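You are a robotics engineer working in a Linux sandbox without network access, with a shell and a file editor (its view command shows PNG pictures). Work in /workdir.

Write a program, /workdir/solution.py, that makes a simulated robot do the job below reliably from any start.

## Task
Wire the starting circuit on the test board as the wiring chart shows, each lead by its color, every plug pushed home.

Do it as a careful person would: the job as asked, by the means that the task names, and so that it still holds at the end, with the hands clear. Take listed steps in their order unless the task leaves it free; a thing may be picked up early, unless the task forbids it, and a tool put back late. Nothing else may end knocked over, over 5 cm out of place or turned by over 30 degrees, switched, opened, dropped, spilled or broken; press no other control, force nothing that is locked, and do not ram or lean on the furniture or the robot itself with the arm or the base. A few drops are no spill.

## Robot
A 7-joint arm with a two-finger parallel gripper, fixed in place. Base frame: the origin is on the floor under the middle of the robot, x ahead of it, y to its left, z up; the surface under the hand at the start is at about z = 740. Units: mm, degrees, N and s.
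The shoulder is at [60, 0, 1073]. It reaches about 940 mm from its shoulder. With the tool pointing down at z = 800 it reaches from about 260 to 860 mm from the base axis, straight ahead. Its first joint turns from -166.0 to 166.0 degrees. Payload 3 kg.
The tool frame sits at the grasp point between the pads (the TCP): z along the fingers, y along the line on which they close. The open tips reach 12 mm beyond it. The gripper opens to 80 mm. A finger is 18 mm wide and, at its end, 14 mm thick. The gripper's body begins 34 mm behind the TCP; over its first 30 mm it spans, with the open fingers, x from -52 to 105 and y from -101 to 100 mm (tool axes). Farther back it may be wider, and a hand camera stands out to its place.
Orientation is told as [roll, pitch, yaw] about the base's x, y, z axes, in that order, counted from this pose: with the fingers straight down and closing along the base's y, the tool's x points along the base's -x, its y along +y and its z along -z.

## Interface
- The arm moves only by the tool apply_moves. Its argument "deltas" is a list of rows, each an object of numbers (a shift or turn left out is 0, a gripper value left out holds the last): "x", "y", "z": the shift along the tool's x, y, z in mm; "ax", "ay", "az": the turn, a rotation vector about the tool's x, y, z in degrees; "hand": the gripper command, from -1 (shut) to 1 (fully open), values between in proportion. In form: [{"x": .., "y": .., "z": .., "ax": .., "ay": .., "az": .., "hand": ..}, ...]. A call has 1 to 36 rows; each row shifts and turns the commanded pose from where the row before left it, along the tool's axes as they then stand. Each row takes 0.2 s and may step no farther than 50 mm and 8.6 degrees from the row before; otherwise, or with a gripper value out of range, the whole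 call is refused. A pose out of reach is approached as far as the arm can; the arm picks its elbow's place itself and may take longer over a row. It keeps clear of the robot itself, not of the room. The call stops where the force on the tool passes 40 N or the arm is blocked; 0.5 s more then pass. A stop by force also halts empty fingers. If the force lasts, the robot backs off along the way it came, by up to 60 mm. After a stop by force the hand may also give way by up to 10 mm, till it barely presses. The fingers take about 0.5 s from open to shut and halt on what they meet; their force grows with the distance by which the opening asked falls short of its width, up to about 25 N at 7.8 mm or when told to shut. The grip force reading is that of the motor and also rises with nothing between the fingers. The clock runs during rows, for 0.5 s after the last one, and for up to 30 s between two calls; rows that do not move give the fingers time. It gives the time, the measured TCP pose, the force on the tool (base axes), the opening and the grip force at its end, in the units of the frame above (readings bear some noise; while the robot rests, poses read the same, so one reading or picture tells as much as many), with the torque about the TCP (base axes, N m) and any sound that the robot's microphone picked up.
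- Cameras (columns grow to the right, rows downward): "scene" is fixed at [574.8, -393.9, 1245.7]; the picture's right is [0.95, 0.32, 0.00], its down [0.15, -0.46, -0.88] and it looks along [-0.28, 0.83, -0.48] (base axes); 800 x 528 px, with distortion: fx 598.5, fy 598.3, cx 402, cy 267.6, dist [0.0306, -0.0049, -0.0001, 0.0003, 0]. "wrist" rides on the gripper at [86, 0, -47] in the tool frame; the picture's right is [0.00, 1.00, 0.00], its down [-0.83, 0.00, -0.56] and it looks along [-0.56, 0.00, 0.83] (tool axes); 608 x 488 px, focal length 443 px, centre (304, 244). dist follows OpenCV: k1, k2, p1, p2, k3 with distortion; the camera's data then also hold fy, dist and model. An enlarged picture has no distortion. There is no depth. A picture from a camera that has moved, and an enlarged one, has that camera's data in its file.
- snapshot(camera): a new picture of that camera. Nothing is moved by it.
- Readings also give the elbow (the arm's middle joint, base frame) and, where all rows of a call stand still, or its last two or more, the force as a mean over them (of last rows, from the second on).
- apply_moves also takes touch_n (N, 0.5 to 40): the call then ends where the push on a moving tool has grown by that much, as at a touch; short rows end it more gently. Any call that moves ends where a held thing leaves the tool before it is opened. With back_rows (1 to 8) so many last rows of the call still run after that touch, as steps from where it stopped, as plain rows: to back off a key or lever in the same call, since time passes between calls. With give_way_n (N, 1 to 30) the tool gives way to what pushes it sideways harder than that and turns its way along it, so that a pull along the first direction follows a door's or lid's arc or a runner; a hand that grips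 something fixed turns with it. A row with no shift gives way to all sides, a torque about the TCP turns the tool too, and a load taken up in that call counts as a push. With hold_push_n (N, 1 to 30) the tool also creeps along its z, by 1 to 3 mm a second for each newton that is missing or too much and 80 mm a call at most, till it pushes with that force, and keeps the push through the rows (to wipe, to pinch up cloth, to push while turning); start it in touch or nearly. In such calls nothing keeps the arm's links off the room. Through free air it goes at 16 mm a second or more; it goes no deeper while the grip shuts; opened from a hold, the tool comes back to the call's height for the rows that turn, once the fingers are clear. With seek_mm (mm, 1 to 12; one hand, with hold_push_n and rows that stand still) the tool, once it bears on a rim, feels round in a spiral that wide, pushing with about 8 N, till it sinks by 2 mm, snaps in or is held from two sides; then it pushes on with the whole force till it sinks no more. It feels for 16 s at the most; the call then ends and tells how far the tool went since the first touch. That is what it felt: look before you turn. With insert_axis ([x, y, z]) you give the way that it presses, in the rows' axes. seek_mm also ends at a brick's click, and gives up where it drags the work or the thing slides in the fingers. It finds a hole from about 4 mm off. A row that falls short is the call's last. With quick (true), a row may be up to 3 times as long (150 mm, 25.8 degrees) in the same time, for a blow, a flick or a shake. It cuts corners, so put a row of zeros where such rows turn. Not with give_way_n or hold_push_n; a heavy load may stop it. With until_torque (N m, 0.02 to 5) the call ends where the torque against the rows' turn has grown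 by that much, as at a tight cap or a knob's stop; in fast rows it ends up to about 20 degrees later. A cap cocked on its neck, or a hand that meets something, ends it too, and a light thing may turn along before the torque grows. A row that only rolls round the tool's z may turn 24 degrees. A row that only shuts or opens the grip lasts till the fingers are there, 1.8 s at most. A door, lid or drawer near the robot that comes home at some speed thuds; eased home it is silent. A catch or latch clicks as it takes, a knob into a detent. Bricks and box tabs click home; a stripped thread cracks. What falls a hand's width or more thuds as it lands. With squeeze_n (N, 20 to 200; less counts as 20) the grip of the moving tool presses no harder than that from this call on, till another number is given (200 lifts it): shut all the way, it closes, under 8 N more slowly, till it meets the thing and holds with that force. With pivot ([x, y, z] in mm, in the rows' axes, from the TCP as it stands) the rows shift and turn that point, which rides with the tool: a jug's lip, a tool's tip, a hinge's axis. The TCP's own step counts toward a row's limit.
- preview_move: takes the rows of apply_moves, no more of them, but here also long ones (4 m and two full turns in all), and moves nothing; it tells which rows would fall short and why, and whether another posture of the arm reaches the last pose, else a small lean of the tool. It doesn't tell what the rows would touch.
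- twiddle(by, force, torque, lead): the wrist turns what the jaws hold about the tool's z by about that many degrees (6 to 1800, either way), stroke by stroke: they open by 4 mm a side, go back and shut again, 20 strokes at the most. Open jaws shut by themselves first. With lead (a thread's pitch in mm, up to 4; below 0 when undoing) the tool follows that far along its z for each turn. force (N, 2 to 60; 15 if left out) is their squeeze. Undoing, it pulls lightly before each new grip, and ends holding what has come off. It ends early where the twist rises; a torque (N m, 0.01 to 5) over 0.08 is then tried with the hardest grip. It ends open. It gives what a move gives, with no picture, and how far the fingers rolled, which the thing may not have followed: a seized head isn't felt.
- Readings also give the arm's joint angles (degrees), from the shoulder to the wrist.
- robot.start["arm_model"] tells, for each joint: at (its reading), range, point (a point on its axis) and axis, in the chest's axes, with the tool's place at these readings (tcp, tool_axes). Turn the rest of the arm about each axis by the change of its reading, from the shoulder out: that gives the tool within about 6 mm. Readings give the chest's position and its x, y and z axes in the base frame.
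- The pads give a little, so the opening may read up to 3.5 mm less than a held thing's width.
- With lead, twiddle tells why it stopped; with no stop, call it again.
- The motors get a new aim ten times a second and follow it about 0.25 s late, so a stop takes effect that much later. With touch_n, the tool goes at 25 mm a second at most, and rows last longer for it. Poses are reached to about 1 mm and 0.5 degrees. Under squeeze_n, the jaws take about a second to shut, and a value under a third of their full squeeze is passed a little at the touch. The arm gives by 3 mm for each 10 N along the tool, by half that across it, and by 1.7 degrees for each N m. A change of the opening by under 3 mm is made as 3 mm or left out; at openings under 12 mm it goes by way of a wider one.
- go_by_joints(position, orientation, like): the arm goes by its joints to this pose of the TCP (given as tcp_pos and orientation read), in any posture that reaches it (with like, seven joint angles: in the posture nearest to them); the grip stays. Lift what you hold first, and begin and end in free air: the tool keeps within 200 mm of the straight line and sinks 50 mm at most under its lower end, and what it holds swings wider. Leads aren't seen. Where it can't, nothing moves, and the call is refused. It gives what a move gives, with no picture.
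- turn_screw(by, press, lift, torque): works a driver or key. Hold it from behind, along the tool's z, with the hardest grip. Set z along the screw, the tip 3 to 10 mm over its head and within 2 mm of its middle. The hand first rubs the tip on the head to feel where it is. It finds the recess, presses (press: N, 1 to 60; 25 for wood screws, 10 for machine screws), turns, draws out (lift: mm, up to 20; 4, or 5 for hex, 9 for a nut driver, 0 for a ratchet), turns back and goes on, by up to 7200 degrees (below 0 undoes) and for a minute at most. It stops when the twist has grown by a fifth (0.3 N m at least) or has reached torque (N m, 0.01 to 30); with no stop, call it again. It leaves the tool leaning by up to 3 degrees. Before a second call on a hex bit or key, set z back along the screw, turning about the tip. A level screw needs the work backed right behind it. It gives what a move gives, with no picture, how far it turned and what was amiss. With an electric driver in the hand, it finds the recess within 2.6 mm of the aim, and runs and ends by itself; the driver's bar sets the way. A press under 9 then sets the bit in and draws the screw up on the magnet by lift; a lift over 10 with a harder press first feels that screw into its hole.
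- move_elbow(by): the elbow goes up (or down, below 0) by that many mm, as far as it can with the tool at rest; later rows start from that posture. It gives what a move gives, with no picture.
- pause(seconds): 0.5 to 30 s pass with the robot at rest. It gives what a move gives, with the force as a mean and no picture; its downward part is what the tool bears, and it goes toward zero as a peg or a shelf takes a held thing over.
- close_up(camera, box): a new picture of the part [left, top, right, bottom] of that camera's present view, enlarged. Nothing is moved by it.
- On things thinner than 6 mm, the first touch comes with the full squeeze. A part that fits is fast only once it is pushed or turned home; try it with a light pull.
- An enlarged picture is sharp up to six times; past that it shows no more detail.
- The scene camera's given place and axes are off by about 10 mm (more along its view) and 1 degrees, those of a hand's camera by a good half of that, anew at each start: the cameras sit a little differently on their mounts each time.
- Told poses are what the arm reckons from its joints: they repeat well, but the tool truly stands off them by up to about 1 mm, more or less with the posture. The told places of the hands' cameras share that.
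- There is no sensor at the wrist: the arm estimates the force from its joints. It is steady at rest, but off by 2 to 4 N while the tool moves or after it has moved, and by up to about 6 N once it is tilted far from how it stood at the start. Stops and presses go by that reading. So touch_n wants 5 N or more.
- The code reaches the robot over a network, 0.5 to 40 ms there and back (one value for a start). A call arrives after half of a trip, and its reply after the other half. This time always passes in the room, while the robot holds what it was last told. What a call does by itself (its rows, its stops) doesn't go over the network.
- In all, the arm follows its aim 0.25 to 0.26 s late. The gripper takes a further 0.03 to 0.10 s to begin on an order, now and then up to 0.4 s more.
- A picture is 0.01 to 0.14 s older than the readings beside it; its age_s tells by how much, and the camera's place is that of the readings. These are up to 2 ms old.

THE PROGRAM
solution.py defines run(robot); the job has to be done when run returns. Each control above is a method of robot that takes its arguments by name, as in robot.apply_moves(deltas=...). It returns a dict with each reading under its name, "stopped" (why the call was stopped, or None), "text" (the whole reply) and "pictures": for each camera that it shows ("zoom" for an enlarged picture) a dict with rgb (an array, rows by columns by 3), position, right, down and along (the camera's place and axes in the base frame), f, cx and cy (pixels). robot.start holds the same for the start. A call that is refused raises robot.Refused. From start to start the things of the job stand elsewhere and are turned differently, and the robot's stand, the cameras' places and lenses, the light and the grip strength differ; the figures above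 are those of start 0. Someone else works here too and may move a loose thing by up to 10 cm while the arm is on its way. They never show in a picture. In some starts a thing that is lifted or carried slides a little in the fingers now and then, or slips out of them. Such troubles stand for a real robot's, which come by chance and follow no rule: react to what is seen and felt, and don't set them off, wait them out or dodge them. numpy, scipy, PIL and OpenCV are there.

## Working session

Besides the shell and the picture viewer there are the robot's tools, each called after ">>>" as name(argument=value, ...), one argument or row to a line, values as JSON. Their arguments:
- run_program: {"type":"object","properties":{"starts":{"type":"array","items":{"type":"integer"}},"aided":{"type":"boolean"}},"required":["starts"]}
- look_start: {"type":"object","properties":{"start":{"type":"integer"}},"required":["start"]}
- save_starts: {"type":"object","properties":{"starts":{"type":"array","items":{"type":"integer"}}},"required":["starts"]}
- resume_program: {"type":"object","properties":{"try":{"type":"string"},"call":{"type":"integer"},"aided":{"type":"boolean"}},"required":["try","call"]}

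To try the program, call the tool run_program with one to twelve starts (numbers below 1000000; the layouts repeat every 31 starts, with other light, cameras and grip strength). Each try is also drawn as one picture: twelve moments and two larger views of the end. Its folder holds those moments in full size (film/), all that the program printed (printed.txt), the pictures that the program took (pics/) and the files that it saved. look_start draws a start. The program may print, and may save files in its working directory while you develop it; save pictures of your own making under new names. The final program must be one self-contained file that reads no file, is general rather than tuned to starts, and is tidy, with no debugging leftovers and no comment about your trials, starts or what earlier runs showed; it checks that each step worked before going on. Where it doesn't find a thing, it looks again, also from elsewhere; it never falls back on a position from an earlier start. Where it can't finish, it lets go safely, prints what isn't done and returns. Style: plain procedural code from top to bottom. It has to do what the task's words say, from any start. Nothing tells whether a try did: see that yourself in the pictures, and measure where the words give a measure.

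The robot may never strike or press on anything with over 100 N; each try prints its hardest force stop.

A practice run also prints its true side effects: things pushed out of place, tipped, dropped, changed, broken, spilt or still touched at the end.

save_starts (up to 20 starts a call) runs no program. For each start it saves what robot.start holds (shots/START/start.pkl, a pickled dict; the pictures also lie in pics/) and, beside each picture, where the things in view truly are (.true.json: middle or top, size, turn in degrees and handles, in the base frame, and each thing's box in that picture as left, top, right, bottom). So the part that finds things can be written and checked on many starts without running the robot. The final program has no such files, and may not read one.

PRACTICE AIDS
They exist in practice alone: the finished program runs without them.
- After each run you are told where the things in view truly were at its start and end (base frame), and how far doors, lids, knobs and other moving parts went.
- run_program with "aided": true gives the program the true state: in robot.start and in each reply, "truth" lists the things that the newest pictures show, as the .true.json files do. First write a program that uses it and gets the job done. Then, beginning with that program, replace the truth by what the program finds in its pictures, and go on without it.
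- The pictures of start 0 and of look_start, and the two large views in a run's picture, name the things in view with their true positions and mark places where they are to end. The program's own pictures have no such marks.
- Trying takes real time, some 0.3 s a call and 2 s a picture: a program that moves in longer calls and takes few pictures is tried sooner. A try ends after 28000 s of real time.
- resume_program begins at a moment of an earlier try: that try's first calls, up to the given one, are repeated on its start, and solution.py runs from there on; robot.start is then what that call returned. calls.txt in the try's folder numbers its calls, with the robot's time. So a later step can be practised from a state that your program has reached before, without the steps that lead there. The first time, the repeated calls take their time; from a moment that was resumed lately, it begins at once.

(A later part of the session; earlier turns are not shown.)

```bash
cd /workdir && cat src/10_head.py src/15_dbg.py src/20_geom.py src/30_board.py src/40_arm.py
```

```text
"""Wires the starting circuit on the test board.

The wrist camera measures the board and reads the wiring chart.  Each plug is taken
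from the bench with the hand leaning over its cable, turned upright, and pushed into
its socket until it snaps.  At the end every plug is looked at, and pressed or put in
again if it is not home.  Units: mm, degrees, N.

Board frame: origin on the bench under the middle of the board, u along the
board (left to right on the chart), v toward the chart, z up.
The hand's attitude is a heading (where its camera side points) and a tilt
about the closing line (above 0: camera side raised).  A goal or pose of the hand
is (position, heading, tilt).
"""
from contextlib import suppress

import cv2
import numpy as np
from scipy.optimize import least_squares, linear_sum_assignment
from scipy.spatial.transform import Rotation

# The board: socket mouths, in the order of wiring, and solid parts as (u0, u1, v0, v1, top).
SOCKETS = {
    "BRAKE IN": (91, -45, 43.5), "KEY S": (-91, -45, 43.5),
    "BLADE OUT": (21, -45, 43.5), "SOLENOID COIL": (54, 45, 49.5),
    "BLADE IN": (-21, -45, 43.5), "BRAKE OUT": (133, -45, 43.5),
    "KEY B": (-133, -45, 43.5), "BATTERY +": (-116, 45, 65.5),
    "SOLENOID GND": (96, 45, 49.5), "BATTERY -": (-74, 45, 65.5),
}
PLATE = (-170, 170, -90, 90, 12)
DARK_BLOCKS = [(-142, -47, 23, 70, 64), (36, 115, 25, 68, 48), (-37, 37, -64, -21, 42)]
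GREY_BLOCKS = [(-149, -75, -64, -21, 42), (75, 149, -64, -21, 42)]
FITTINGS = [(115, 149, 28, 63, 47), (149, 162, 33, 58, 35), (-122, -102, -93, -64, 38),
            (-13, 13, -86, -64, 40), (103, 121, -85, -64, 36)]
BENCH_Z = 740.0

# The chart's face: its width, and (v, z) of its foot and top in its own frame.
CHART_WIDTH = 420.0
CHART_FACE = ((-96, 0), (55, 263))
# The leads' colours as the chart prints them: the logs of red, green and blue over those of its grey boxes.
COLOURS = {"white": (0.25, 0.25, 0.25), "black": (-1.0, -1.0, -1.0), "red": (0.25, -0.95, -1.0),
           "green": (-0.8, 0.0, -0.85), "yellow": (0.35, 0.2, -0.9)}

BODY, PIN = 26.0, 14.0  # lengths of a plug's body and pin

LANE = 255.0  # how far from the first socket a lead's free plug is laid
HANG = 440.0  # height of the TCP over the bench at which a lead hangs clear
TETHER = 275.0  # how far a plug may go from the other one once that is seated

LEAN = 49.0  # tilt at which a plug is taken for plugging in
PLUGGING = (0, LEAN)  # a grip is the hand's turn from the pin's heading, and its tilt
MOVING = [(turn + skew, tilt)  # grips for laying a lead elsewhere
          for skew, tilt in ((0, 0), (0, 22), (-18, 0), (18, 0), (0, -20), (0, 36), (-18, 22), (18, 22))
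          for turn in (0, 180)]
GRIP_BACK, GRIP_RISE = 6.0, 9.5  # for plugging in, the TCP lies so far behind the body's middle and above it
CLUTTER = 15.0  # area of cables beside a plug from which on the fingers might pinch one
HOVER = 40.0  # height of a plug's body over its socket before it is put in
CRUISE = 245.0  # height of the TCP over the bench at which the empty hand travels

UP = np.array([0.0, 0.0, 1.0])
TOOL_DOWN = np.diag([-1.0, 1.0, -1.0])

import gzip, pickle, time  # DBG
DBG = {"n": 0, "log": open("log.txt", "w")}  # DBG
def dbg(*a):  # DBG
    print(*[np.round(x, 2).tolist() if isinstance(x, (np.ndarray, float, np.floating)) else x for x in a], file=DBG["log"], flush=True)  # DBG
def dbg_move(job, rows, options):  # DBG
    r = job["reading"]; p, h, t = tool_state(job)  # DBG
    dbg("   mv t=%.1f n=%d" % (r["t"], len(rows)), np.round(to_board(job["board"], p) if "board" in job else p, 1), "sw %.0f tilt %.0f" % (swing_of(p, h, t), t), "F", r["force"], "w", r["grip_width"], np.round(r["joint angles"]).astype(int).tolist(), r.get("heard", ""), (r["stopped"] or "")[:90])  # DBG
    if job["seated"] and len(rows) > 2: dbg_truth(job)  # DBG
def dbg_truth(job, show=False):  # DBG
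    if "truth" not in job["robot"].start: return  # DBG
    T = job["robot"].snapshot(camera="scene")["truth"]  # DBG
    old = DBG.setdefault("z", {})  # DBG
    for x in T:  # DBG
        if "chart" in x["name"]:  # DBG
            if np.linalg.norm(np.subtract(DBG.setdefault("chart", x["centre"]), x["centre"])) > 2: dbg("CHART MOVED", DBG["chart"], x["centre"]); DBG["chart"] = x["centre"]  # DBG
    for name in job["seated"]:  # DBG
        colour = next(c for c in COLOURS if name in job["circuit"][c]); home = from_board(job["board"], SOCKETS[name]); home[2] = 740 + SOCKETS[name][2] + 7.5  # DBG
        x = min((x for x in T if colour in x["name"] and "plug" in x["name"]), key=lambda x: np.linalg.norm(x["centre"] - home), default=None)  # DBG
        if x is None or np.linalg.norm(x["centre"] - home) > 38:  # DBG
            if show: dbg("TRUE", name, "unseen")  # DBG
            continue  # DBG
        z = (x["centre"][2] + sum(x["foot_top_z"])) / 3 - home[2]  # DBG
        if show: dbg("TRUE", name, z, x["yaw"], x.get("tilt"))  # DBG
        elif abs(z - old.get(name, 0)) > 0.9: dbg("LIFT", name, z); old[name] = z; dbg_scene(job, "lift " + name)  # DBG
def dbg_picture(job, picture):  # DBG
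    DBG["n"] += 1  # DBG
    truth = None  # DBG
    gzip.open("v%03d.pkl" % DBG["n"], "wb", 1).write(pickle.dumps(dict(pic={k: v for k, v in picture.items() if k != "rgb"}, reading={k: v for k, v in job["reading"].items() if k != "pictures"}, job={k: v for k, v in job.items() if k in ("board", "mount", "chart", "circuit", "seated", "loose", "grasp", "shoulder", "limits", "map", "top")})))  # DBG
    cv2.imwrite("v%03d.png" % DBG["n"], picture["rgb"][..., ::-1])  # DBG
    dbg("   pic", DBG["n"])  # DBG
def dbg_scene(job, label):  # DBG
    if "scene" not in DBG:  # DBG
        view = make_view(job["robot"].start["pictures"]["scene"])  # DBG
        px = project(view, from_board(job["board"], [(u, v, z) for u in (-400, 400) for v in (-150, 100) for z in (0, 300)]))  # DBG
        DBG["scene"] = [int(max(0, px[:, 0].min())), int(max(0, px[:, 1].min())), int(min(799, px[:, 0].max())), int(min(527, px[:, 1].max()))]  # DBG
    DBG["s"] = DBG.get("s", 0) + 1  # DBG
    im = job["robot"].close_up(camera="scene", box=DBG["scene"])["pictures"]["zoom"]["rgb"][..., ::-1].copy()  # DBG
    cv2.putText(im, "%d %s" % (DBG["s"], label), (8, 28), 0, 0.9, (255, 255, 0), 2)  # DBG
    cv2.imwrite("s%03d.jpg" % DBG["s"], im)  # DBG
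    dbg("   scene", DBG["s"], label)  # DBG
DROP = 0.0  # DBG
def dbg_drop(job, rows, options):  # DBG
    rng = DBG.setdefault("rng", np.random.default_rng(int(abs(job["board"][0] * 1000)) if "board" in job else 0)) if DROP and "circuit" in job else None  # DBG
    if rng is None or len(rows) < 6 or not holding(job) or job["reading"]["grip_force"] < 10 or DBG.get("drops", 0) >= 2: return False  # DBG
    if sum(np.linalg.norm([r.get(k, 0) for k in "xyz"]) for r in rows) < 60 or rng.random() > DROP: return False  # DBG
    DBG["drops"] = DBG.get("drops", 0) + 1; robot = job["robot"]  # DBG
    robot.apply_moves(deltas=rows[:rng.integers(2, min(len(rows), 36))]); robot.apply_moves(deltas=[{"hand": -0.2}]); robot.apply_moves(deltas=[{}] * 5)  # DBG
    job["reading"] = dict(robot.apply_moves(deltas=[{"hand": -1}]), stopped="INJECTED: the held thing left the tool")  # DBG
    dbg_move(job, rows, options); dbg_scene(job, "dropped")  # DBG
    return True  # DBG

# ---------------------------------------------------------------- geometry and pictures

def toward(angle):
    return np.array([np.cos(np.radians(angle)), np.sin(np.radians(angle)), 0.0])


def bearing(vector):
    return np.degrees(np.arctan2(vector[1], vector[0]))


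def wrap(angle, middle=0.0):
    return (angle - middle + 180.0) % 360.0 - 180.0 + middle


def spin(angle):
    return np.column_stack([toward(angle), toward(angle + 90), UP])


def turned(rotation_vector):
    return cv2.Rodrigues(np.radians(np.asarray(rotation_vector, float)))[0]


def attitude(heading, tilt):
    sin, cos = np.sin(np.radians(tilt)), np.cos(np.radians(tilt))
    x, z = cos * toward(heading) + sin * UP, sin * toward(heading) - cos * UP
    return np.column_stack([x, np.cross(z, x), z])


def from_board(board, points):
    """board is (x, y, z, yaw) of the board frame."""
    return np.asarray(points, float) @ spin(board[3]).T + board[:3]


def to_board(board, points):
    return (np.asarray(points, float) - board[:3]) @ spin(board[3])


def camera_of(picture, mount=np.zeros(6)):
    """Place and axes of a picture's camera, corrected by a shift and a turn of its mount."""
    axes = np.column_stack([picture["right"], picture["down"], picture["along"]])
    return np.asarray(picture["position"]) + axes @ mount[:3], axes @ turned(mount[3:])


def project(view, points):
    """Pixel indices (column, row) of base-frame points; far off the picture if behind it."""
    local = (np.asarray(points, float) - view["eye"]) @ view["axes"]
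    x, y = (local[..., k] / np.maximum(local[..., 2], 1.0) for k in (0, 1))
    if "dist" in view:
        k1, k2, p1, p2, k3 = view["dist"]
        rr = np.minimum(x * x + y * y, 2.0)
        gain = 1 + rr * (k1 + rr * (k2 + rr * k3))
        x, y = (x * gain + 2 * p1 * x * y + p2 * (rr + 2 * x * x),
                y * gain + 2 * p2 * x * y + p1 * (rr + 2 * y * y))
    return np.stack([view["f"] * x + view["cx"], view.get("fy", view["f"]) * y + view["cy"]], -1) - 0.5


def make_view(picture, mount=np.zeros(6)):
    eye, axes = camera_of(picture, mount)
    return dict(picture, eye=eye, axes=axes)


def sample(image, pixels, outside=0.0):
    """The image's values at an array of pixels of any shape."""
    flat = np.clip(pixels, -1e4, 1e4).astype(np.float32).reshape(-1, 2)
    rows = np.resize(flat, (len(flat) // 2048 + 1, 2048, 2))
    values = cv2.remap(image, rows, None, cv2.INTER_LINEAR, borderValue=(outside,) * 4)
    return values.reshape(-1, *image.shape[2:])[:len(flat)].reshape(pixels.shape[:-1] + image.shape[2:])


def level_grid(middle, half, cell):
    """Square grid of level points; columns run along x and rows along y."""
    steps = np.arange(-round(half / cell), round(half / cell) + 1) * cell
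    x, y = np.meshgrid(steps, steps)
    return np.stack([x, y, np.zeros_like(x)], -1) + middle


def ramp(value, zero, one):
    return np.clip((value - zero) / (one - zero), 0.0, 1.0)


def log_colours(view):
    return np.log(view["rgb"].astype(np.float32) + 8.0)


def edge_steps(view, image, points, normals, gap):
    """By how much the image differs between gap inside and gap outside each point of an outline."""
    return sample(image, project(view, points - gap * normals)) - sample(image, project(view, points + gap * normals))


def climb(scores, start, steps, rounds):
    """Pattern search for the top of a function that scores many points at once: (score, point)."""
    moves = np.stack(np.meshgrid(*[[0, -step, step] if step else [0] for step in steps]), -1).reshape(-1, len(steps))
    best, size = np.array(start, float), 1.0
    for _ in range(rounds):
        values = scores(best + size * moves)
        best = best + size * moves[values.argmax()]
        size *= 0.5 if values.argmax() == 0 else 1.0
        if size < 0.05:
            break
    return float(values.max()), best


def climb_best(scores, starts, count, steps, rounds=30):
    """The highest top reached from the count best of the starts."""
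    chosen = starts[np.argsort(-scores(starts), kind="stable")[:count]]
    return max((climb(scores, start, steps, rounds) for start in chosen), key=lambda top: top[0])

# ---------------------------------------------------------------- finding the board

def box_points(box, inset, pitch):
    u, v = np.meshgrid(np.arange(box[0] + inset, box[1] - inset + 1, pitch),
                       np.arange(box[2] + inset, box[3] - inset + 1, pitch))
    return np.column_stack([u.ravel(), v.ravel(), np.full(u.size, box[4])]).astype(float)


def inside(box, points, margin=0.0):
    return ((points[..., 0] > box[0] - margin) & (points[..., 0] < box[1] + margin)
            & (points[..., 1] > box[2] - margin) & (points[..., 1] < box[3] + margin))


def search_board(view):
    """Best match of the board's pattern of dark blocks, pale plate and wood: (score, board)."""
    logs = cv2.GaussianBlur(log_colours(view), (0, 0), 1.0)
    warmth, light = logs[..., 0] - logs[..., 2], logs.mean(2)
    wooden = warmth > np.percentile(warmth, 55)
    grey = ramp(warmth - np.median(warmth[wooden]), -0.25, -0.45)
    light = light - np.median(light[wooden])
    plate = box_points(PLATE, 6, 8)
    for box in DARK_BLOCKS + GREY_BLOCKS + FITTINGS:
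        plate = plate[~inside(box, plate, 10)]
    rim = box_points((-195, 195, -115, 115, 6), 0, 10)
    groups = [(box_points(box, 5, 6), grey * ramp(light, -0.1, -0.35), 0.12) for box in DARK_BLOCKS]
    groups += [(box_points(box, 5, 6), grey * ramp(light, 0.45, 0.25), 0.08) for box in GREY_BLOCKS]
    groups += [(plate, grey * ramp(light, -0.05, 0.15), 0.26), (rim[~inside(PLATE, rim, 8)], 1 - grey, 0.22)]
    cell, reach = 5.0, 48
    grid = level_grid(BENCH_Z * UP, 1000, cell)
    maps = [sample(image.astype(np.float32), project(view, grid + points[0, 2] * UP)) for points, image, _ in groups]
    facing, distance = bearing(np.moveaxis(grid, 2, 0)) - 90, np.hypot(grid[..., 0], grid[..., 1])
    in_reach = (distance > 300) & (distance < 800) & (maps[0] + maps[-1] + maps[-2] > 0)
    best = (0.0, None)
    for yaw in range(-180, 180, 3):
        allowed = (np.abs(wrap(facing - yaw)) < 60) & in_reach
        if not allowed.any():
            continue
        total = 0.0
        for (points, _, weight), image in zip(groups, maps):
            kernel = np.zeros((2 * reach + 1, 2 * reach + 1), np.float32)
            cells = np.rint(points @ spin(yaw).T / cell).astype(int) + reach
            np.add.at(kernel, (cells[:, 1], cells[:, 0]), weight / len(points))
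            total = total + cv2.filter2D(image, -1, kernel, borderType=cv2.BORDER_CONSTANT)
        top = np.unravel_index(np.argmax(total * allowed), total.shape)
        if total[top] > best[0]:
            best = (float(total[top]), np.append(grid[top], yaw))
    return best


# ---------------------------------------------------------------- the arm and its clearance

def swing_of(position, heading, tilt):
    """Heading counted from the way back to the robot, in the turn that the wrist allows."""
    return wrap(heading - bearing(position) - 180.0, 45.0 - 0.9 * tilt)


def swung(position, swing, tilt):
    """The goal with that swing, as far as the last joint allows it."""
    return position, bearing(position) + 180 + np.clip(swing, -104 - 1.35 * tilt, 198 - 0.8 * tilt), tilt


def headed_like(goal, position, tilt):
    """The goal at position with the heading of another, as far as the last joint allows it."""
    return swung(position, swing_of(*goal) + wrap(bearing(goal[0]) - bearing(position)), tilt)


def angle_about(axis, start, end):
    return np.degrees(np.arctan2(np.cross(start, end) @ axis, start @ end))


def posture(job, position, heading, tilt):
    """The elbow-up posture for a pose: joint angles, their margin to limits and a straight wrist, and the forearm."""
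    x, _, z = attitude(heading, tilt).T
    out, leaning = toward(bearing(position - job["shoulder"])), abs(tilt) > 20
    forearm = out - UP
    for _ in range(6):
        offset = forearm if leaning else out
        offset = offset - (offset @ z) * z
        offset /= np.linalg.norm(offset)
        wrist = position - 207 * z - 88 * offset - job["shoulder"]
        reach, out = np.linalg.norm(wrist), toward(bearing(wrist))
        if reach > 715:
            return np.zeros(7), -1.0, np.array([position, position])
        upper = np.arccos(wrist[2] / reach) - np.arccos((326.6 ** 2 + reach ** 2 - 392.8 ** 2) / (2 * 326.6 * reach))
        elbow = 326.6 * (np.sin(upper) * out + np.cos(upper) * UP)
        lower = np.degrees(np.arctan2((wrist - elbow) @ out, (wrist - elbow)[2])) + 12.1
        forearm = np.sin(np.radians(lower)) * out + np.cos(np.radians(lower)) * UP
    lean = np.degrees(upper) - 14.6
    hinge = np.cross(offset, z)
    joints = np.array([bearing(out), lean, 0, lower - lean, angle_about(forearm, np.cross(UP, out), hinge),
                       angle_about(hinge, forearm, z), wrap(angle_about(z, -offset, x), -45)])
    low, high = job["limits"].T
    margin = min((joints - low).min(), (high - joints).min(), joints[3] - 25, 2 * (joints[5] - 10) if leaning else 90)
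    return joints, margin, np.linspace(wrist, elbow, 8) + job["shoulder"]


def prism(outline, y0, y1, pitch=7.0):
    """Points on a solid of the hand: an outline in the tool's x-z plane, drawn along y."""
    outline = np.array(outline, float)
    edge = np.vstack([np.linspace(a, b, int(np.linalg.norm(b - a) / pitch) + 1, endpoint=False)
                      for a, b in zip(outline, np.roll(outline, -1, 0))])
    return np.array([(x, y, z) for y in np.linspace(y0, y1, int((y1 - y0) / pitch) + 2) for x, z in edge])


HAND = np.vstack([
    prism([(-20, -34), (20, -34), (30, -100), (-30, -100)], -102, 102),
    prism([(-52, -46), (-30, -46), (-30, -86), (-52, -86)], -18, 18),
    prism([(96, -50), (115, -75), (92, -90), (74, -65)], -15, 15),
    prism([(80, -72), (88, -84), (30, -108), (28, -94)], -7, 7),
    prism([(-36, -100), (36, -100), (36, -168), (-36, -168)], -94, 105, 12),
    prism([(-48, -108), (48, -108), (50, -285), (-50, -285)], -45, 45, 14)])


def finger_points(opening):
    inner = opening / 2
    finger = np.vstack([prism([(-9, 12), (9, 12), (9, -8), (-9, -8)], inner, inner + 14, 4),
                        prism([(-10, -22), (10, -22), (10, -34), (-10, -34)], inner + 13, inner + 27, 5)])
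    return np.vstack([finger, finger * [1, -1, 1]])


def board_solid(board, box):
    """A box of the board frame as a solid: (middle, axes, half sizes)."""
    middle = from_board(board, [(box[0] + box[1]) / 2, (box[2] + box[3]) / 2, box[4] / 2])
    return middle, spin(board[3]), np.array([box[1] - box[0], box[3] - box[2], box[4]]) / 2


def chart_solid(chart):
    foot, top = np.array(CHART_FACE, float)
    slope = np.append(0.0, top - foot) / np.linalg.norm(top - foot)
    axes = spin(chart[3]) @ np.column_stack([[1, 0, 0], np.cross(slope, [1, 0, 0]), slope])
    middle = from_board(chart, np.append(0.0, (foot + top) / 2)) + 10 * axes[:, 1]
    return middle, axes, np.array([CHART_WIDTH / 2 + 8, 18, np.linalg.norm(top - foot) / 2 + 8])


def distance_to(solids, points):
    """Distance of each point from the nearest solid, below 0 inside one."""
    nearest = np.full(len(points), np.inf)
    for middle, axes, half in solids:
        over = np.abs((points - middle) @ axes) - half
        nearest = np.minimum(nearest, np.linalg.norm(np.maximum(over, 0), axis=1) + np.minimum(over.max(1), 0))
    return nearest


def fixed_solids(job, without=None):
    """The board, the chart and the seated plugs, but for the plug in the socket named."""
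    boxes = [PLATE] + DARK_BLOCKS + GREY_BLOCKS + FITTINGS
    for u, v, z in (SOCKETS[name] for name in job["seated"] if name != without):
        boxes.append((u - 7, u + 7, v - 7, v + 7, z + 26))
        boxes.append((u - 3, u + 3, v - 3, v + 3, z + 38))
    return [board_solid(job["board"], box) for box in boxes] + [chart_solid(job["chart"])]


def room_at(job, solids, position, heading, tilt, opening):
    """Clearance of the fingers, clearance of the hand and arm, and the joints' margin at a pose."""
    axes = attitude(heading, tilt)
    _, margin, forearm = posture(job, position, heading, tilt)
    links = min(distance_to(solids, forearm).min(), forearm[:, 2].min() - job["board"][2]) - 80
    hand = distance_to(solids, HAND @ axes.T + position).min()
    return distance_to(solids, finger_points(opening) @ axes.T + position).min(), min(hand, links), margin


# ---------------------------------------------------------------- moving

def tool_pose(job):
    reading = job["reading"]
    return (np.array(reading["tcp_pos"], float),
            Rotation.from_euler("xyz", reading["orientation"], degrees=True).as_matrix() @ TOOL_DOWN)


def tool_state(job):
    """The present position, heading and tilt."""
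    position, axes = tool_pose(job)
    return position, bearing(axes[:, 1]) + 90, np.degrees(np.arctan2(axes[2, 0], -axes[2, 2]))


def rows_through(position, axes, poses):
    rows = []
    for next_position, next_axes in poses:
        turn = Rotation.from_matrix(axes.T @ next_axes).as_rotvec(degrees=True)
        count = int(np.linalg.norm(turn) / 8.4) + 1
        for _ in range(count):
            step = axes.T @ (next_position - position) / count
            rows.append(dict(zip(("x", "y", "z", "ax", "ay", "az"), map(float, [*step, *turn / count]))))
            axes = axes @ turned(turn / count)
        position = next_position
    return rows


def path_through(state, goals, step):
    """States, a row apart, from state through the goals; the heading keeps within the last joint's turn."""
    path = []
    for goal in goals:
        start = np.array([*state[0], swing_of(*state), state[2]])
        change = np.array([*goal[0], swing_of(*goal), goal[2]]) - start
        sweep = abs(change[3] + wrap(bearing(goal[0]) - bearing(state[0])))
        count = int(max(np.linalg.norm(change[:3]) / step, np.hypot(sweep, change[4]) / min(step / 2, 6.5))) + 1
        for point in start + np.outer(np.arange(1, count + 1) / count, change):
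            path.append((point[:3], bearing(point) + 180 + point[3], point[4]))
        state = goal
    return path


def send(job, rows, **options):
    """Runs rows and notes what was heard; True if all of them ran."""
    if dbg_drop(job, rows, options): return False  # DBG
    for first in range(0, len(rows), 36):
        try:
            job["reading"] = job["robot"].apply_moves(deltas=rows[first:first + 36], **options)
        except job["robot"].Refused:
            dbg("REFUSED", rows[first:first + 36])  # DBG
            return False
        job["heard"] += " " + str(job["reading"].get("heard", ""))
        job["popped"] |= "pop" in str(job["reading"].get("heard", ""))
        dbg_move(job, rows[first:first + 36], options)  # DBG
        if job["reading"]["stopped"]:
            return False
    return True


def rows_to(job, goals, step=35.0):
    path = path_through(tool_state(job), goals, step)
    return rows_through(*tool_pose(job), [(p, attitude(heading, tilt)) for p, heading, tilt in path])


def move(job, *goals, step=35.0, opening=None, **options):
    """Moves through goals, each (position, heading, tilt); True on arrival."""
    rows = rows_to(job, goals, step)
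    if opening is not None:
        rows[0]["hand"] = opening / 40.0 - 1.0
    return send(job, rows, **options) and np.linalg.norm(tool_pose(job)[0] - goals[-1][0]) < 8


def shift(job, vector, step=35.0, **options):
    """Shifts the commanded pose, whatever load the tool bears."""
    count = int(np.linalg.norm(vector) / step) + 1
    row = dict(zip("xyz", map(float, tool_pose(job)[1].T @ vector / count)))
    return send(job, [row] * count, **options)


def set_grip(job, opening):
    """Sets the opening, again if a stop by force has halted the fingers."""
    for _ in range(2):
        if send(job, [{"hand": opening / 40.0 - 1.0}]):
            break
    return job["reading"]["grip_width"]


def raise_elbow(job):
    if abs(job["reading"]["joint angles"][2]) > 15:
        with suppress(job["robot"].Refused):
            job["reading"] = job["robot"].move_elbow(by=300)
        dbg_move(job, [], {})  # DBG


def rise(job, goal):
    """Moves up to goal; where the arm is too folded or too stretched for that, it makes room as well."""
    outward = toward(bearing(goal[0])) * (100 if np.linalg.norm(goal[0][:2]) < 550 else -60)
    return move(job, goal, step=25) or move(job, headed_like(goal, goal[0] + outward, 0.0), step=25)


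def travel(job, goal, opening=None):
    """Takes the empty hand to goal: up, across above the leads and the chart, and down."""
    position, heading, tilt = tool_state(job)
    if np.linalg.norm((goal[0] - position)[:2]) < 25 and max(abs(wrap(goal[1] - heading)), abs(goal[2] - tilt)) < 15:
        return move(job, goal, opening=opening)
    height = BENCH_Z + (CRUISE if "chart" in job else 340)
    while True:
        start = (np.append(position[:2], max(position[2], height)), heading, tilt)
        end = (np.append(goal[0][:2], max(goal[0][2], height)), *goal[1:])
        if height >= BENCH_Z + 340 or all(
                distance_to([chart_solid(job["chart"])], HAND @ attitude(h, t).T + p).min() > 25
                for p, h, t in path_through(start, [end], 35.0)):
            break
        height += 40
    risen = rise(job, start)
    raise_elbow(job)
    if not risen or abs(job["reading"]["joint angles"][2]) > 35:
        reset_posture(job, end)
    if not move(job, end, opening=opening) and not reset_posture(job, end):
        return False
    return move(job, goal)


def reset_posture(job, goal):
    """Goes by the joints to the elbow-up posture of a pose high over the bench."""
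    position = np.append(goal[0][:2], max(goal[0][2], BENCH_Z + 380))
    shift(job, UP * max(0.0, BENCH_Z + 380 - tool_pose(job)[0][2]))
    angles = Rotation.from_matrix(attitude(*goal[1:]) @ TOOL_DOWN).as_euler("xyz", degrees=True)
    try:
        job["reading"] = job["robot"].go_by_joints(position=position.tolist(), orientation=angles.tolist(),
                                                   like=posture(job, position, *goal[1:])[0].tolist())
    except job["robot"].Refused:
        return False
    return not job["reading"]["stopped"] and move(job, goal)


def carry(job, goal):
    """Takes a hanging lead to goal in stages, with the elbow kept up."""
    for stage in path_through(tool_state(job), [goal], 22)[13:-5:14] + [goal]:
        if not move(job, stage, step=22):
            return False
        raise_elbow(job)
    if abs(job["reading"]["joint angles"][2]) > 70 and not reset_posture(job, goal):
        return False
    job["reading"] = job["robot"].pause(seconds=1.5)
    return True


def photograph(job, box=None, steady=False):
    """A view of the wrist camera, enlarged if a box is given."""
    if not steady:
        job["reading"] = job["robot"].pause(seconds=0.5)
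    if box is None:
        picture = job["robot"].snapshot(camera="wrist")["pictures"]["wrist"]
    else:
        picture = job["robot"].close_up(camera="wrist", box=[int(edge) for edge in box])["pictures"]["zoom"]
    dbg_picture(job, picture)  # DBG
    return make_view(dict(picture, tool=tool_pose(job), opening=job["reading"]["grip_width"]), job["mount"])


def viewpoint(job, target, distance, swing=0.0, tilt=34.0):
    """The goal at which the wrist camera looks at target from that distance."""
    heading = bearing(target) + 180 + swing
    return target - attitude(heading, tilt) @ (job["eye"] + distance * job["gaze"]), heading, tilt


def look_down(job, target, distance):
    """A view of target from above and from the robot's side of the bench, or None."""
    swing = wrap(job["board"][3] + 90 - bearing(target))
    for tilt in (30, 15, 0, -15):
        goal = viewpoint(job, target, distance, swing, tilt)
        if posture(job, *goal)[1] > 15 and travel(job, goal, opening=80):
            return photograph(job)
    return None
```

```bash
cd /workdir && cat src/70_act.py src/90_run.py
```

```text
# ---------------------------------------------------------------- taking and laying down

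def holding(job):
    return 8.5 < job["reading"]["grip_width"] < 17.5


def settle(job, goal, step=10.0):
    """Moves to goal and takes out what is left of the arm's error."""
    arrived = move(job, goal, step=step)
    for _ in range(2):
        if arrived and np.linalg.norm(goal[0] - tool_pose(job)[0]) > 0.5:
            arrived = move(job, goal)
    return arrived


def two_views(job, pose, opening):
    """Views from a place beside pose and from pose, where the hand then is; None if it cannot get there."""
    sides = [(pose[0] + side * toward(pose[1] + 90) + 20 * UP, *pose[1:]) for side in (-55, 55)]
    side = max(sides, key=lambda side: min(room_at(job, fixed_solids(job), *side, opening)))
    if not travel(job, side, opening=opening):
        return None
    first = photograph(job)
    return [first, photograph(job)] if move(job, pose) else None


def look_closely(job, colour, plug, pose, opening):
    """Measures a plug from close by; None if it no longer lies there."""
    views = two_views(job, pose, opening)
    if views is None:
        return None
    near = [seen for seen in find_plugs(job, views[1], bench_maps(job, views[1]), colour, plug, 30)
            if np.linalg.norm(seen[:3] - plug[:3]) < 14 and abs(wrap(seen[3] - plug[3])) < 20]
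    if not near:
        dbg("take: not seen")  # DBG
        return None
    score, fitted = fit_plug(views, near[0])
    dbg("   close", score, to_board(job["board"], fitted[:3]), wrap(fitted[3] - job["board"][3]), "rise", fitted[4])  # DBG
    if "truth" in job["robot"].start:  # DBG
        T = min((x for x in job["robot"].snapshot(camera="wrist")["truth"] if "plug" in x["name"]), key=lambda x: np.linalg.norm(x["centre"] - fitted[:3]))  # DBG
        dbg("   true ", (T["centre"] - fitted[:3]) @ spin(fitted[3]), T["centre"][2], T.get("tilt"), T.get("foot_top_z"))  # DBG
    fitted[4] *= abs(fitted[4]) > 3
    resting = job["board"][2] + 6 - 0.21 * min(fitted[4], 0)
    fitted[2] = max(resting, fitted[2] - 1)
    return fitted if score > 0.35 else near[0]


def take(job, colour, plug, grip=PLUGGING):
    """Grips a plug; gives the grasp, or None."""
    found = look_closely(job, colour, plug, look_pose(grasp_of(job, plug, grip)), 26)
    if found is not None:
        grasp = grasp_of(job, found, grip)
        if move(job, raised(grasp, 22)) and move(job, raised(grasp, 5), step=6) and settle(job, grasp, 2.0):
            set_grip(job, 0)
            if holding(job):
                job["loose"][colour] = [old for old in job["loose"][colour] if np.linalg.norm(old[:3] - plug[:3]) > 8]
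                return grasp
        dbg("take: missed", job["reading"]["grip_width"])  # DBG
        set_grip(job, 26)
        shift(job, 40 * UP)
    job["missed"].append((plug[:3], grip))
    return None


def take_cable(job, colour):
    """Grips a lead by a clear stretch of its cable; gives the grip, or None."""
    for (rough, grip), _ in zip(cable_grasps(job, colour), range(4)):
        job["missed"].append((rough[:3], grip))
        views = two_views(job, look_pose(grasp_of(job, rough, grip)), 26)
        score, stretch = fit_cable(job, views, colour, rough) if views else (0.0, None)
        dbg("cable", score, stretch, grip)  # DBG
        if score > 0.4:
            grasp = raised(grasp_of(job, stretch, grip), -4)
            if move(job, raised(grasp, 22), opening=14) and move(job, grasp, step=5) and 1.5 < set_grip(job, 0) < 24:
                return squared(grip)
            set_grip(job, 26)
            shift(job, 40 * UP)
    return None


def put_down(job, place):
    """Lowers the held plug to place, or until it bears, and lets go."""
    if move(job, raised(place, 12), step=15):
        move(job, raised(place, 0.5), step=3, touch_n=8)
    set_grip(job, 24)
    shift(job, 50 * UP, step=15)


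def shift_plug(job, colour, plug, grip, spot):
    """Lays a plug at another spot of the bench."""
    job["tried"].append(spot[:3])
    start, place = take(job, colour, plug, grip), grasp_of(job, spot, squared(grip))
    if start is not None:
        line = to_board(job["board"], np.linspace(start[0], place[0], 30))
        height = 130 if inside(PLATE, line, 45).any() else 35
        move(job, raised(start, height), raised(place, height), step=20)
        put_down(job, place)
        job["loose"][colour].append(spot)


def hang(job):
    """Lifts the held plug till its whole lead hangs clear."""
    position, heading, tilt = tool_state(job)
    swing = swing_of(position, heading, tilt)
    top = np.append(position[:2], job["board"][2] + HANG) - 0.8 * tilt * toward(heading)
    top[:2] *= min(1.0, 620 / np.linalg.norm(top[:2]))
    midway = swung(top - (HANG - 250) * UP, swing, 0.2 * tilt)
    return move(job, (position + 50 * UP, heading, tilt), midway, swung(top, swing, 0), step=25)


def lay_lead(job, hover, lane):
    """Lands the hanging plug in a lane and goes on to above hover.  The hand comes down on its camera side
    of the socket if there is room, so that it pushes a cable that arches over the socket to its other side."""
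    ways = ([headed_like(hover, np.append(hover[0][:2], job["board"][2] + 200) + back * toward(hover[1]), -10),
             headed_like(hover, hover[0] + 45 * UP + back * toward(hover[1]), -30)] for back in (60, 40, 20, 0))
    way = next((way for way in ways if min(min(room_at(job, fixed_solids(job), *goal, 12)) for goal in way) > 8), [])
    dbg("way", [to_board(job["board"], goal[0]).round().tolist() for goal in way])  # DBG
    return carry(job, landing_pose(job, hover, lane)) and move(job, *way, raised(hover, 45), step=15)


def arch(job, grasp, socket, hover, veer):
    """Goals from a grasp to above hover.  The plug rises far out, turned by veer about the socket of its lead,
    so that the cable is lifted rather than dragged under the board's fittings; then it passes high over that socket."""
    anchor = from_board(job["board"], SOCKETS[socket])
    root, out = anchor + 40 * UP, toward(bearing(grasp[0] - anchor) + veer)
    radius, swing = TETHER - 35, swing_of(*grasp)
    far = np.append(anchor[:2], job["board"][2]) + np.clip(np.linalg.norm((grasp[0] - anchor)[:2]), 215, 260) * out
    rising = [swung(far + 70 * UP, swing, 40), swung(far + 190 * UP, swing, 28)]
    span = min(np.linalg.norm((hover[0] - anchor)[:2]), 0.9 * radius)
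    top = np.append(hover[0][:2], root[2] + np.sqrt(radius ** 2 - span ** 2))
    return [raised(grasp, 30), *[goal for goal in rising if min(room_at(job, fixed_solids(job), *goal, 12)) > 4],
            swung(root + (radius + 20) * 0.707 * (out + UP), swing, 15), swung(root + radius * UP, swing, 0),
            headed_like(hover, top, 0)]


def carry_over(job, grasp, socket, hover):
    """Carries a lead's second plug to above hover, and tries to one side and the other if the cable catches.

    Gives the way that it took, or None with the plug back above the grasp.
    """
    for veer in (0, -35, 35):
        way = arch(job, grasp, socket, hover, veer)
        if move(job, *way[:-1], step=22, touch_n=14):
            return way if move(job, way[-1], step=22) else None
        dbg("snag", veer)  # DBG
        dbg_scene(job, "snag")  # DBG
        below = [goal for goal in way[1:-1] if goal[0][2] < tool_pose(job)[0][2] - 10]
        if not holding(job) or not move(job, *below[::-1], way[0], step=22):
            break
    return None


# ---------------------------------------------------------------- plugging in

IN_HAND = [244, 278, 404, 438]  # the part of the wrist picture that shows a held plug


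def push(job, home, rim):
    """Pushes the pin down, and once it is in the hole rocks the plug upright wherever it jams.

    Ends with the load taken off: (snapped, depth reached).
    """
    def depth():
        return home[0][2] + PIN - tool_pose(job)[0][2]

    job["heard"], asked, goal = "", depth(), rim + 4
    side, sides, sway = (tool_pose(job)[0] - home[0]) @ toward(home[1]), [0.5, 3.0, -2.0, 5.0, -4.0, 0.5], 0.0
    for count in range(12):
        done = shift(job, (asked - goal) * UP + sway * toward(home[1]), step=2)
        asked, sway = goal if done else depth(), 0.0
        jammed = asked - depth() > 3
        dbg("   step", (tool_pose(job)[0] - home[0]) @ toward(home[1]), depth(), asked)  # DBG
        on_rim = depth() < rim + (2.3 if count else 0.6)
        if "snap" in job["heard"] or not done or depth() > PIN + 4 or on_rim or jammed and not sides:
            break
        if jammed and count:
            sway = sides.pop(0) - side
            side += sway
        goal = rim + 6 if depth() < rim + 2.3 else depth() + 5.5 + 0.2 * count
    reached = depth()
    dbg("probe", (tool_pose(job)[0] - home[0]) @ spin(tool_state(job)[1]), "asked", asked, job["heard"], job["reading"]["force"])  # DBG
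    shift(job, max(0.0, asked - reached) * UP, step=3)
    return "snap" in job["heard"], reached


def push_further(job):
    """Pushes the held plug down until it stops, takes the load off and gives how far it sank."""
    start, asked, sunk = tool_pose(job)[0][2], 0.0, 0.0
    while asked - sunk < 5.5 and sunk < PIN and shift(job, (asked - sunk - 7.5) * UP, step=1.5):
        asked, sunk = sunk + 7.5, start - tool_pose(job)[0][2]
    shift(job, max(0.0, asked - sunk) * UP, step=3)
    dbg("further", sunk, job["heard"])  # DBG
    return sunk


def wiggle(job, socket):
    """Frees a pin that has wedged in its hole: pushes on it while the hand leans to and fro about it."""
    start = tool_pose(job)[0][2]
    if shift(job, -6.5 * UP, step=2):
        position, axes = tool_pose(job)
        pin = axes.T @ (from_board(job["board"], SOCKETS[socket]) - 5 * UP - position)
        if send(job, [{"ay": turn} for turn in (-2, -2, 0, 2, 2, 2, 2, 0, -2, -2)], pivot=pin.tolist()):
            shift(job, max(0.0, 6.5 - start + tool_pose(job)[0][2]) * UP, step=3)
    dbg("regrip", start - tool_pose(job)[0][2])  # DBG


def push_home(job, socket, home, pitch):
    """Feels for the hole, each miss ruling out the places near it, and pushes the plug in until it snaps.

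    home is the pose at which a straight plug would be seated; pitch is how far the plug is turned in the fingers.
    """
    heading, misses = home[1], []
    along, across = np.meshgrid(np.arange(-12, 9.1, 0.25), np.arange(-3.5, 3.6, 0.25))
    holes = home[0] + along[..., None] * toward(heading) + across[..., None] * toward(heading + 90)
    belief = np.exp(-0.5 * ((along + 0.6 + 0.45 * pitch) / 1.6) ** 2)
    belief += 0.2 * np.exp(-0.5 * ((along + 0.9 + 0.2 * pitch) / 3.6) ** 2)
    belief *= np.exp(-0.5 * (across / 0.6) ** 2) + 0.15 * np.exp(-0.5 * (across / 1.5) ** 2)
    for _ in range(10):
        aim = holes.reshape(-1, 3)[cv2.GaussianBlur(belief, (0, 0), 3.5).argmax()]
        if not settle(job, (aim + (PIN + 2.5) * UP, *home[1:])) or not holding(job):
            return False
        snapped, depth = push(job, home, min(misses, default=0.3 + 0.005 * pitch ** 2))
        if not snapped and depth > 7:
            wiggle(job, socket)
        if holding(job) and (snapped or depth > 7):
            push_further(job)
        if snapped or depth > 5:
            return "snap" in job["heard"]
        misses.append(depth)
        miss = np.linalg.norm((holes - tool_pose(job)[0])[..., :2], axis=2)
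        belief = cv2.GaussianBlur(belief * (0.03 + ramp(miss, 1.0, 2.0)), (0, 0), 1.0)
        shift(job, max(1.0, depth + 2.5) * UP, step=5)
    return False


def insert(job, socket, heading):
    """From above a socket, sees how the plug sits in the fingers and pushes it home; else it comes back up."""
    hover = seat_pose(job, socket, heading, NOMINAL_HOLD, HOVER)
    high = fit_hold(photograph(job, IN_HAND))
    dbg("high", *high)  # DBG
    if move(job, hover, step=15) and holding(job):
        low = fit_hold(photograph(job, IN_HAND))
        score, hold = high if high[0] > low[0] + 0.03 and low[0] < 0.94 else low
        dbg("hold", score, hold, "low", *low)  # DBG
        dbg_scene(job, "hover " + socket)  # DBG
        if score > 0.7 and hold[0] > 15.5:
            # The fingers centre a plug, so the sideways offset that all holds share is the camera's.
            job["offsets"].append(hold[1])
            home = seat_pose(job, socket, heading, hold - [0, np.median(job["offsets"]), 0, 0])
            if push_home(job, socket, home, hold[3]):
                job["seated"][socket] = heading
                return True
    if holding(job):
        shift(job, (hover[0][2] - tool_pose(job)[0][2]) * UP, step=6)
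    else:
        let_go(job)
    return False


def escapes(job, pose):
    """Ways out of a cable that has caught the hand on its way up from pose, the likeliest first.

    A level pull tells of a loop round the camera, which stays behind if the hand rises away from it;
    a downward pull tells of a cable over the back of the hand, which slides off if the hand leans forward.
    """
    def at(ahead, aside, up, tilt):
        return swung(pose[0] + spin(pose[1]) @ [ahead, aside, up], swing_of(*pose), tilt)

    away = [[at(10, 0, 55, -48), at(-50, aside, 85, -48)] for aside in (0, 40, -40)]
    leaning = [[at(ahead, aside, 60, 45)] for ahead, aside in ((80, 0), (60, 50), (60, -50))]
    first, second = (away, leaning) if (toward(pose[1]) - UP) @ job["reading"]["force"] < 0 else (leaning, away)
    return first[:2] + second + first[2:]


def let_go(job):
    """Opens and draws the hand back, out from under the cable, before it rises; it feels for a cable that catches."""
    def lift_off(goal):
        height = max(goal[0][2], job["board"][2] + CRUISE + 30)
        top = headed_like(goal, np.append(goal[0][:2], height), max(goal[2], -20))
        return move(job, goal, top, step=12, touch_n=9) or not job["reading"]["stopped"]

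    set_grip(job, 23)
    pose, back = tool_state(job), -tool_pose(job)[1][:, 2]
    backed = [(pose[0] + length * back, *pose[1:]) for length in (125, 105, 85, 60, 35)]
    chart = [chart_solid(job["chart"])]
    if lift_off(next((goal for goal in backed[:3] if min(room_at(job, chart, *goal, 23)) > 8), backed[3])):
        return
    for way in escapes(job, pose):
        dbg("hooked", to_board(job["board"], way[-1][0]), way[-1][2]); dbg_scene(job, "hooked")  # DBG
        move(job, backed[-1], step=6, touch_n=20)
        if move(job, *way, step=6, touch_n=14) and lift_off(way[-1]):
            return
    dbg("stuck"); dbg_scene(job, "stuck")  # DBG
    for _ in range(4):
        if shift(job, (job["board"][2] + HANG - tool_pose(job)[0][2]) * UP, step=5, touch_n=30):
            break


def lay_aside(job, colour, grip, near):
    """Lays the lead in the hand out straight on a free part of the bench."""
    job["loose"][colour] = []
    plan = plan_laying(job, colour, grip, near)
    dbg("aside", grip, plan and (to_board(job["board"], plan[1][:3]).round().tolist(), round(wrap(plan[1][3] - job["board"][3]))))  # DBG
    if plan is None:
        shift(job, (job["board"][2] + 15 - tool_pose(job)[0][2]) * UP, step=5, touch_n=8)
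        let_go(job)
        return
    landing, spot = plan
    job["tried"].append(spot[:3])
    job["loose"][colour], place = [spot], grasp_of(job, spot, grip)
    if hang(job) and carry(job, landing):
        move(job, raised(place, 80), step=18)
    put_down(job, raised(place, 2))


def clear_lead(job, colour, seen):
    """Takes a loose lead in any way there is room for, and lays it where a plug can be taken for plugging in."""
    plate = [board_solid(job["board"], PLATE)]
    for plug, _ in sorted(seen, key=lambda sight: (sight[1] >= CLUTTER, -distance_to(plate, sight[0][None, :3])[0])):
        for grip in usable_grips(job, plug, MOVING, -1.0)[:1]:
            if take(job, colour, plug, grip):
                lay_aside(job, colour, squared(grip), plug[:3])
            return True
    grip = take_cable(job, colour)
    if grip:
        lay_aside(job, colour, grip, tool_pose(job)[0])
    return grip is not None


def seat_first(job, colour, plan):
    """Plugs in the held plug of a lead that is free at its other end, and leaves that end in its lane."""
    socket, heading, lane = plan
    dbg("plan", socket, heading - job["board"][3], lane - job["board"][3])  # DBG
    spot = lane_spot(job, socket, lane, LANE)
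    job["loose"][colour], job["lane"] = [spot], lane
    hover = seat_pose(job, socket, heading, NOMINAL_HOLD, HOVER)
    if hang(job) and lay_lead(job, hover, lane) and insert(job, socket, heading):
        let_go(job)
    elif holding(job):
        job["balked"].append((socket, heading))
        lay_aside(job, colour, PLUGGING, spot[:3])


def seat_second(job, colour, plug, anchor):
    """Plugs in the free plug of a lead whose other plug is seated; if that fails, lays it back."""
    socket = next(name for name in job["circuit"][colour] if name != anchor)
    values = heading_values(job, socket, job["seated"])
    grasp = take(job, colour, plug) if values else None
    if grasp is None:
        return
    # The cable falls away from the hand, and is out of the way in front of the board.
    onward = bearing(np.subtract(SOCKETS[socket], SOCKETS[anchor]))
    behind = 4 * toward(job["board"][3] + 90) + 2 * toward(job["board"][3] + onward)
    heading, job["lane"] = max(values, key=lambda heading: values[heading] + behind @ toward(heading)), None
    dbg("plan", socket, heading - job["board"][3], values[heading])  # DBG
    hover = seat_pose(job, socket, heading, NOMINAL_HOLD, HOVER)
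    way = carry_over(job, grasp, anchor, hover)
    if way:
        raise_elbow(job)
        if move(job, raised(hover, 45), step=22) and insert(job, socket, heading):
            let_go(job)
            dbg_scene(job, "done")  # DBG
        elif holding(job):
            job["balked"].append((socket, heading))
            move(job, raised(hover, 45), *way[::-1], step=22)
    if socket not in job["seated"] and holding(job):
        put_down(job, raised(grasp, 2))
        job["loose"][colour] = [plug]


def unplug(job, socket):
    """Pulls a seated plug out, gripped as for plugging in; True if the hand then holds it."""
    values, before = heading_values(job, socket, job["seated"]), job["seated"][socket]
    heading = max(values, key=lambda heading: values[heading] - 0.05 * abs(wrap(heading - before)), default=before)
    seat = seat_pose(job, socket, heading, NOMINAL_HOLD)
    behind = seat[0] - 60 * attitude(*seat[1:])[:, 2], *seat[1:]
    if travel(job, headed_like(seat, seat[0] + 200 * UP, -10), opening=27):
        raise_elbow(job)
        if move(job, behind, step=15) and move(job, seat, step=8):
            set_grip(job, 0)
            if holding(job) and shift(job, HOVER * UP, step=4) and holding(job):
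                del job["seated"][socket]
                job["popped"] = False
                return True
    job["balked"].append((socket, heading))
    let_go(job)
    return False


def start_over(job, colour, socket):
    """Pulls a lead's only seated plug out and lays the lead anew."""
    dbg("unplug", socket)  # DBG
    if unplug(job, socket):
        job["failed"] += [] if job["lane"] is None else [(socket, job["lane"])]
        plan = plan_lead(job, colour)
        if plan:
            seat_first(job, colour, plan)
        else:
            lay_aside(job, colour, PLUGGING, tool_pose(job)[0])


def empty_sockets(job, colour):
    return [name for name in job["circuit"][colour] if name not in job["seated"]]


def wire(job, colour):
    """Plugs in both ends of a lead, looking afresh before each step; stops early if a plug is heard to pop out."""
    job["tried"], job["missed"], job["lane"], stalled = [], [], None, 0
    for _ in range(12):
        empty = empty_sockets(job, colour)
        if not empty or job["popped"]:
            return
        anchor = next((name for name in job["circuit"][colour] if name not in empty), None)
        goal = from_board(job["board"], SOCKETS[empty[0]])
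        seen = survey(job, colour, len(empty))
        seen.sort(key=lambda sight: sight[1] + 0.02 * np.linalg.norm(sight[0][:3] - goal))
        dbg("== wire", colour, empty, [round(way) for _, way in seen], "t", job["reading"]["t"])  # DBG
        ready = [plug for plug, blocked in seen if blocked < CLUTTER and usable_grips(job, plug, [PLUGGING])]
        stalled = stalled + 1 if anchor else 0
        if anchor and ready and stalled < 6:
            seat_second(job, colour, ready[0], anchor)
        elif anchor:
            plan = plan_shift(job, seen[0][0], anchor) if seen and stalled < 4 else None
            dbg("shift", plan and (to_board(job["board"], seen[0][0][:3]).round().tolist(), round(wrap(seen[0][0][3] - job["board"][3])), plan[0], to_board(job["board"], plan[1][:3]).round().tolist(), round(wrap(plan[1][3] - job["board"][3]))))  # DBG
            if plan:
                shift_plug(job, colour, seen[0][0], *plan)
            else:
                start_over(job, colour, anchor)
                stalled = 0
        elif ready:
            plan = plan_lead(job, colour)
            if plan is None:
                return
            if take(job, colour, ready[0]):
                seat_first(job, colour, plan)
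        elif not clear_lead(job, colour, seen):
            return

# ---------------------------------------------------------------- the job

def new_job(robot):
    """What is known of the robot and the room; the board, the chart and the circuit are added once found."""
    start = robot.start
    job = {
        "robot": robot, "reading": start,
        "heard": "", "popped": False,  # sounds since the last push began; whether a plug was heard to come out
        "mount": np.zeros(6),  # correction to the wrist camera's place
        "offsets": [],  # how far off the fingers' middle each held plug was seen
        "map": {name: np.zeros(MAP.shape[:2], bool) for name in ("wood", *COLOURS)},
        "top": np.zeros(MAP.shape[:2], bool),  # cells of the map where the bench top has been seen
        "loose": {colour: [] for colour in COLOURS},  # plugs on the bench
        "seated": {},  # filled sockets, each with the hand's heading there
        "balked": [], "failed": [],  # headings and lanes that did not work, each with its socket
        "missed": [], "tried": [], "lane": None,  # for the lead at hand: missed grips, spots used, and its lane
    }
    job["shoulder"] = np.add(start["chest position"], start["arm_model"]["point"][0])
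    job["limits"] = np.array(start["arm_model"]["range"])
    position, axes = tool_pose(job)
    wrist = start["pictures"]["wrist"]
    job["eye"], job["gaze"] = axes.T @ (wrist["position"] - position), axes.T @ wrist["along"]
    return job


def wire_all(job):
    """Wires lead after lead and checks the board; gives the sockets whose plugs may not be home."""
    for station in from_board(job["board"], STATIONS[:3]):
        view = look_down(job, station, 450)
        if view is not None:
            map_bench(job, view, bench_maps(job, view))
    failures, doubtful = dict.fromkeys(COLOURS, 0), None
    for _ in range(20):
        todo = [colour for colour in job["circuit"] if empty_sockets(job, colour) and failures[colour] < 3]
        if todo and not job["popped"]:
            colour, doubtful = min(todo, key=failures.get), None
            wire(job, colour)
            failures[colour] += bool(empty_sockets(job, colour)) and not job["popped"]
        elif doubtful is None or job["popped"]:
            doubtful = check_board(job)
        else:
            break
    return list(job["seated"]) if doubtful is None else doubtful


def run(robot):
    job = new_job(robot)
    if not (locate_board(job) and locate_chart(job)):
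        print("Nothing is wired: the board or the chart was not found.")
        return
    doubtful = wire_all(job)
    state = tool_state(job)
    rise(job, headed_like(state, np.append(state[0][:2], job["board"][2] + 340), 0.0))
    dbg_scene(job, "end")  # DBG
    empty = [name for name in SOCKETS if name not in job["seated"]]
    if empty or doubtful:
        print("Not done. Empty sockets:", ", ".join(empty) or "none")
        print("Plugs that may not be home:", ", ".join(doubtful) or "none")
    else:
        print("All five leads are wired and every plug is home.")
```

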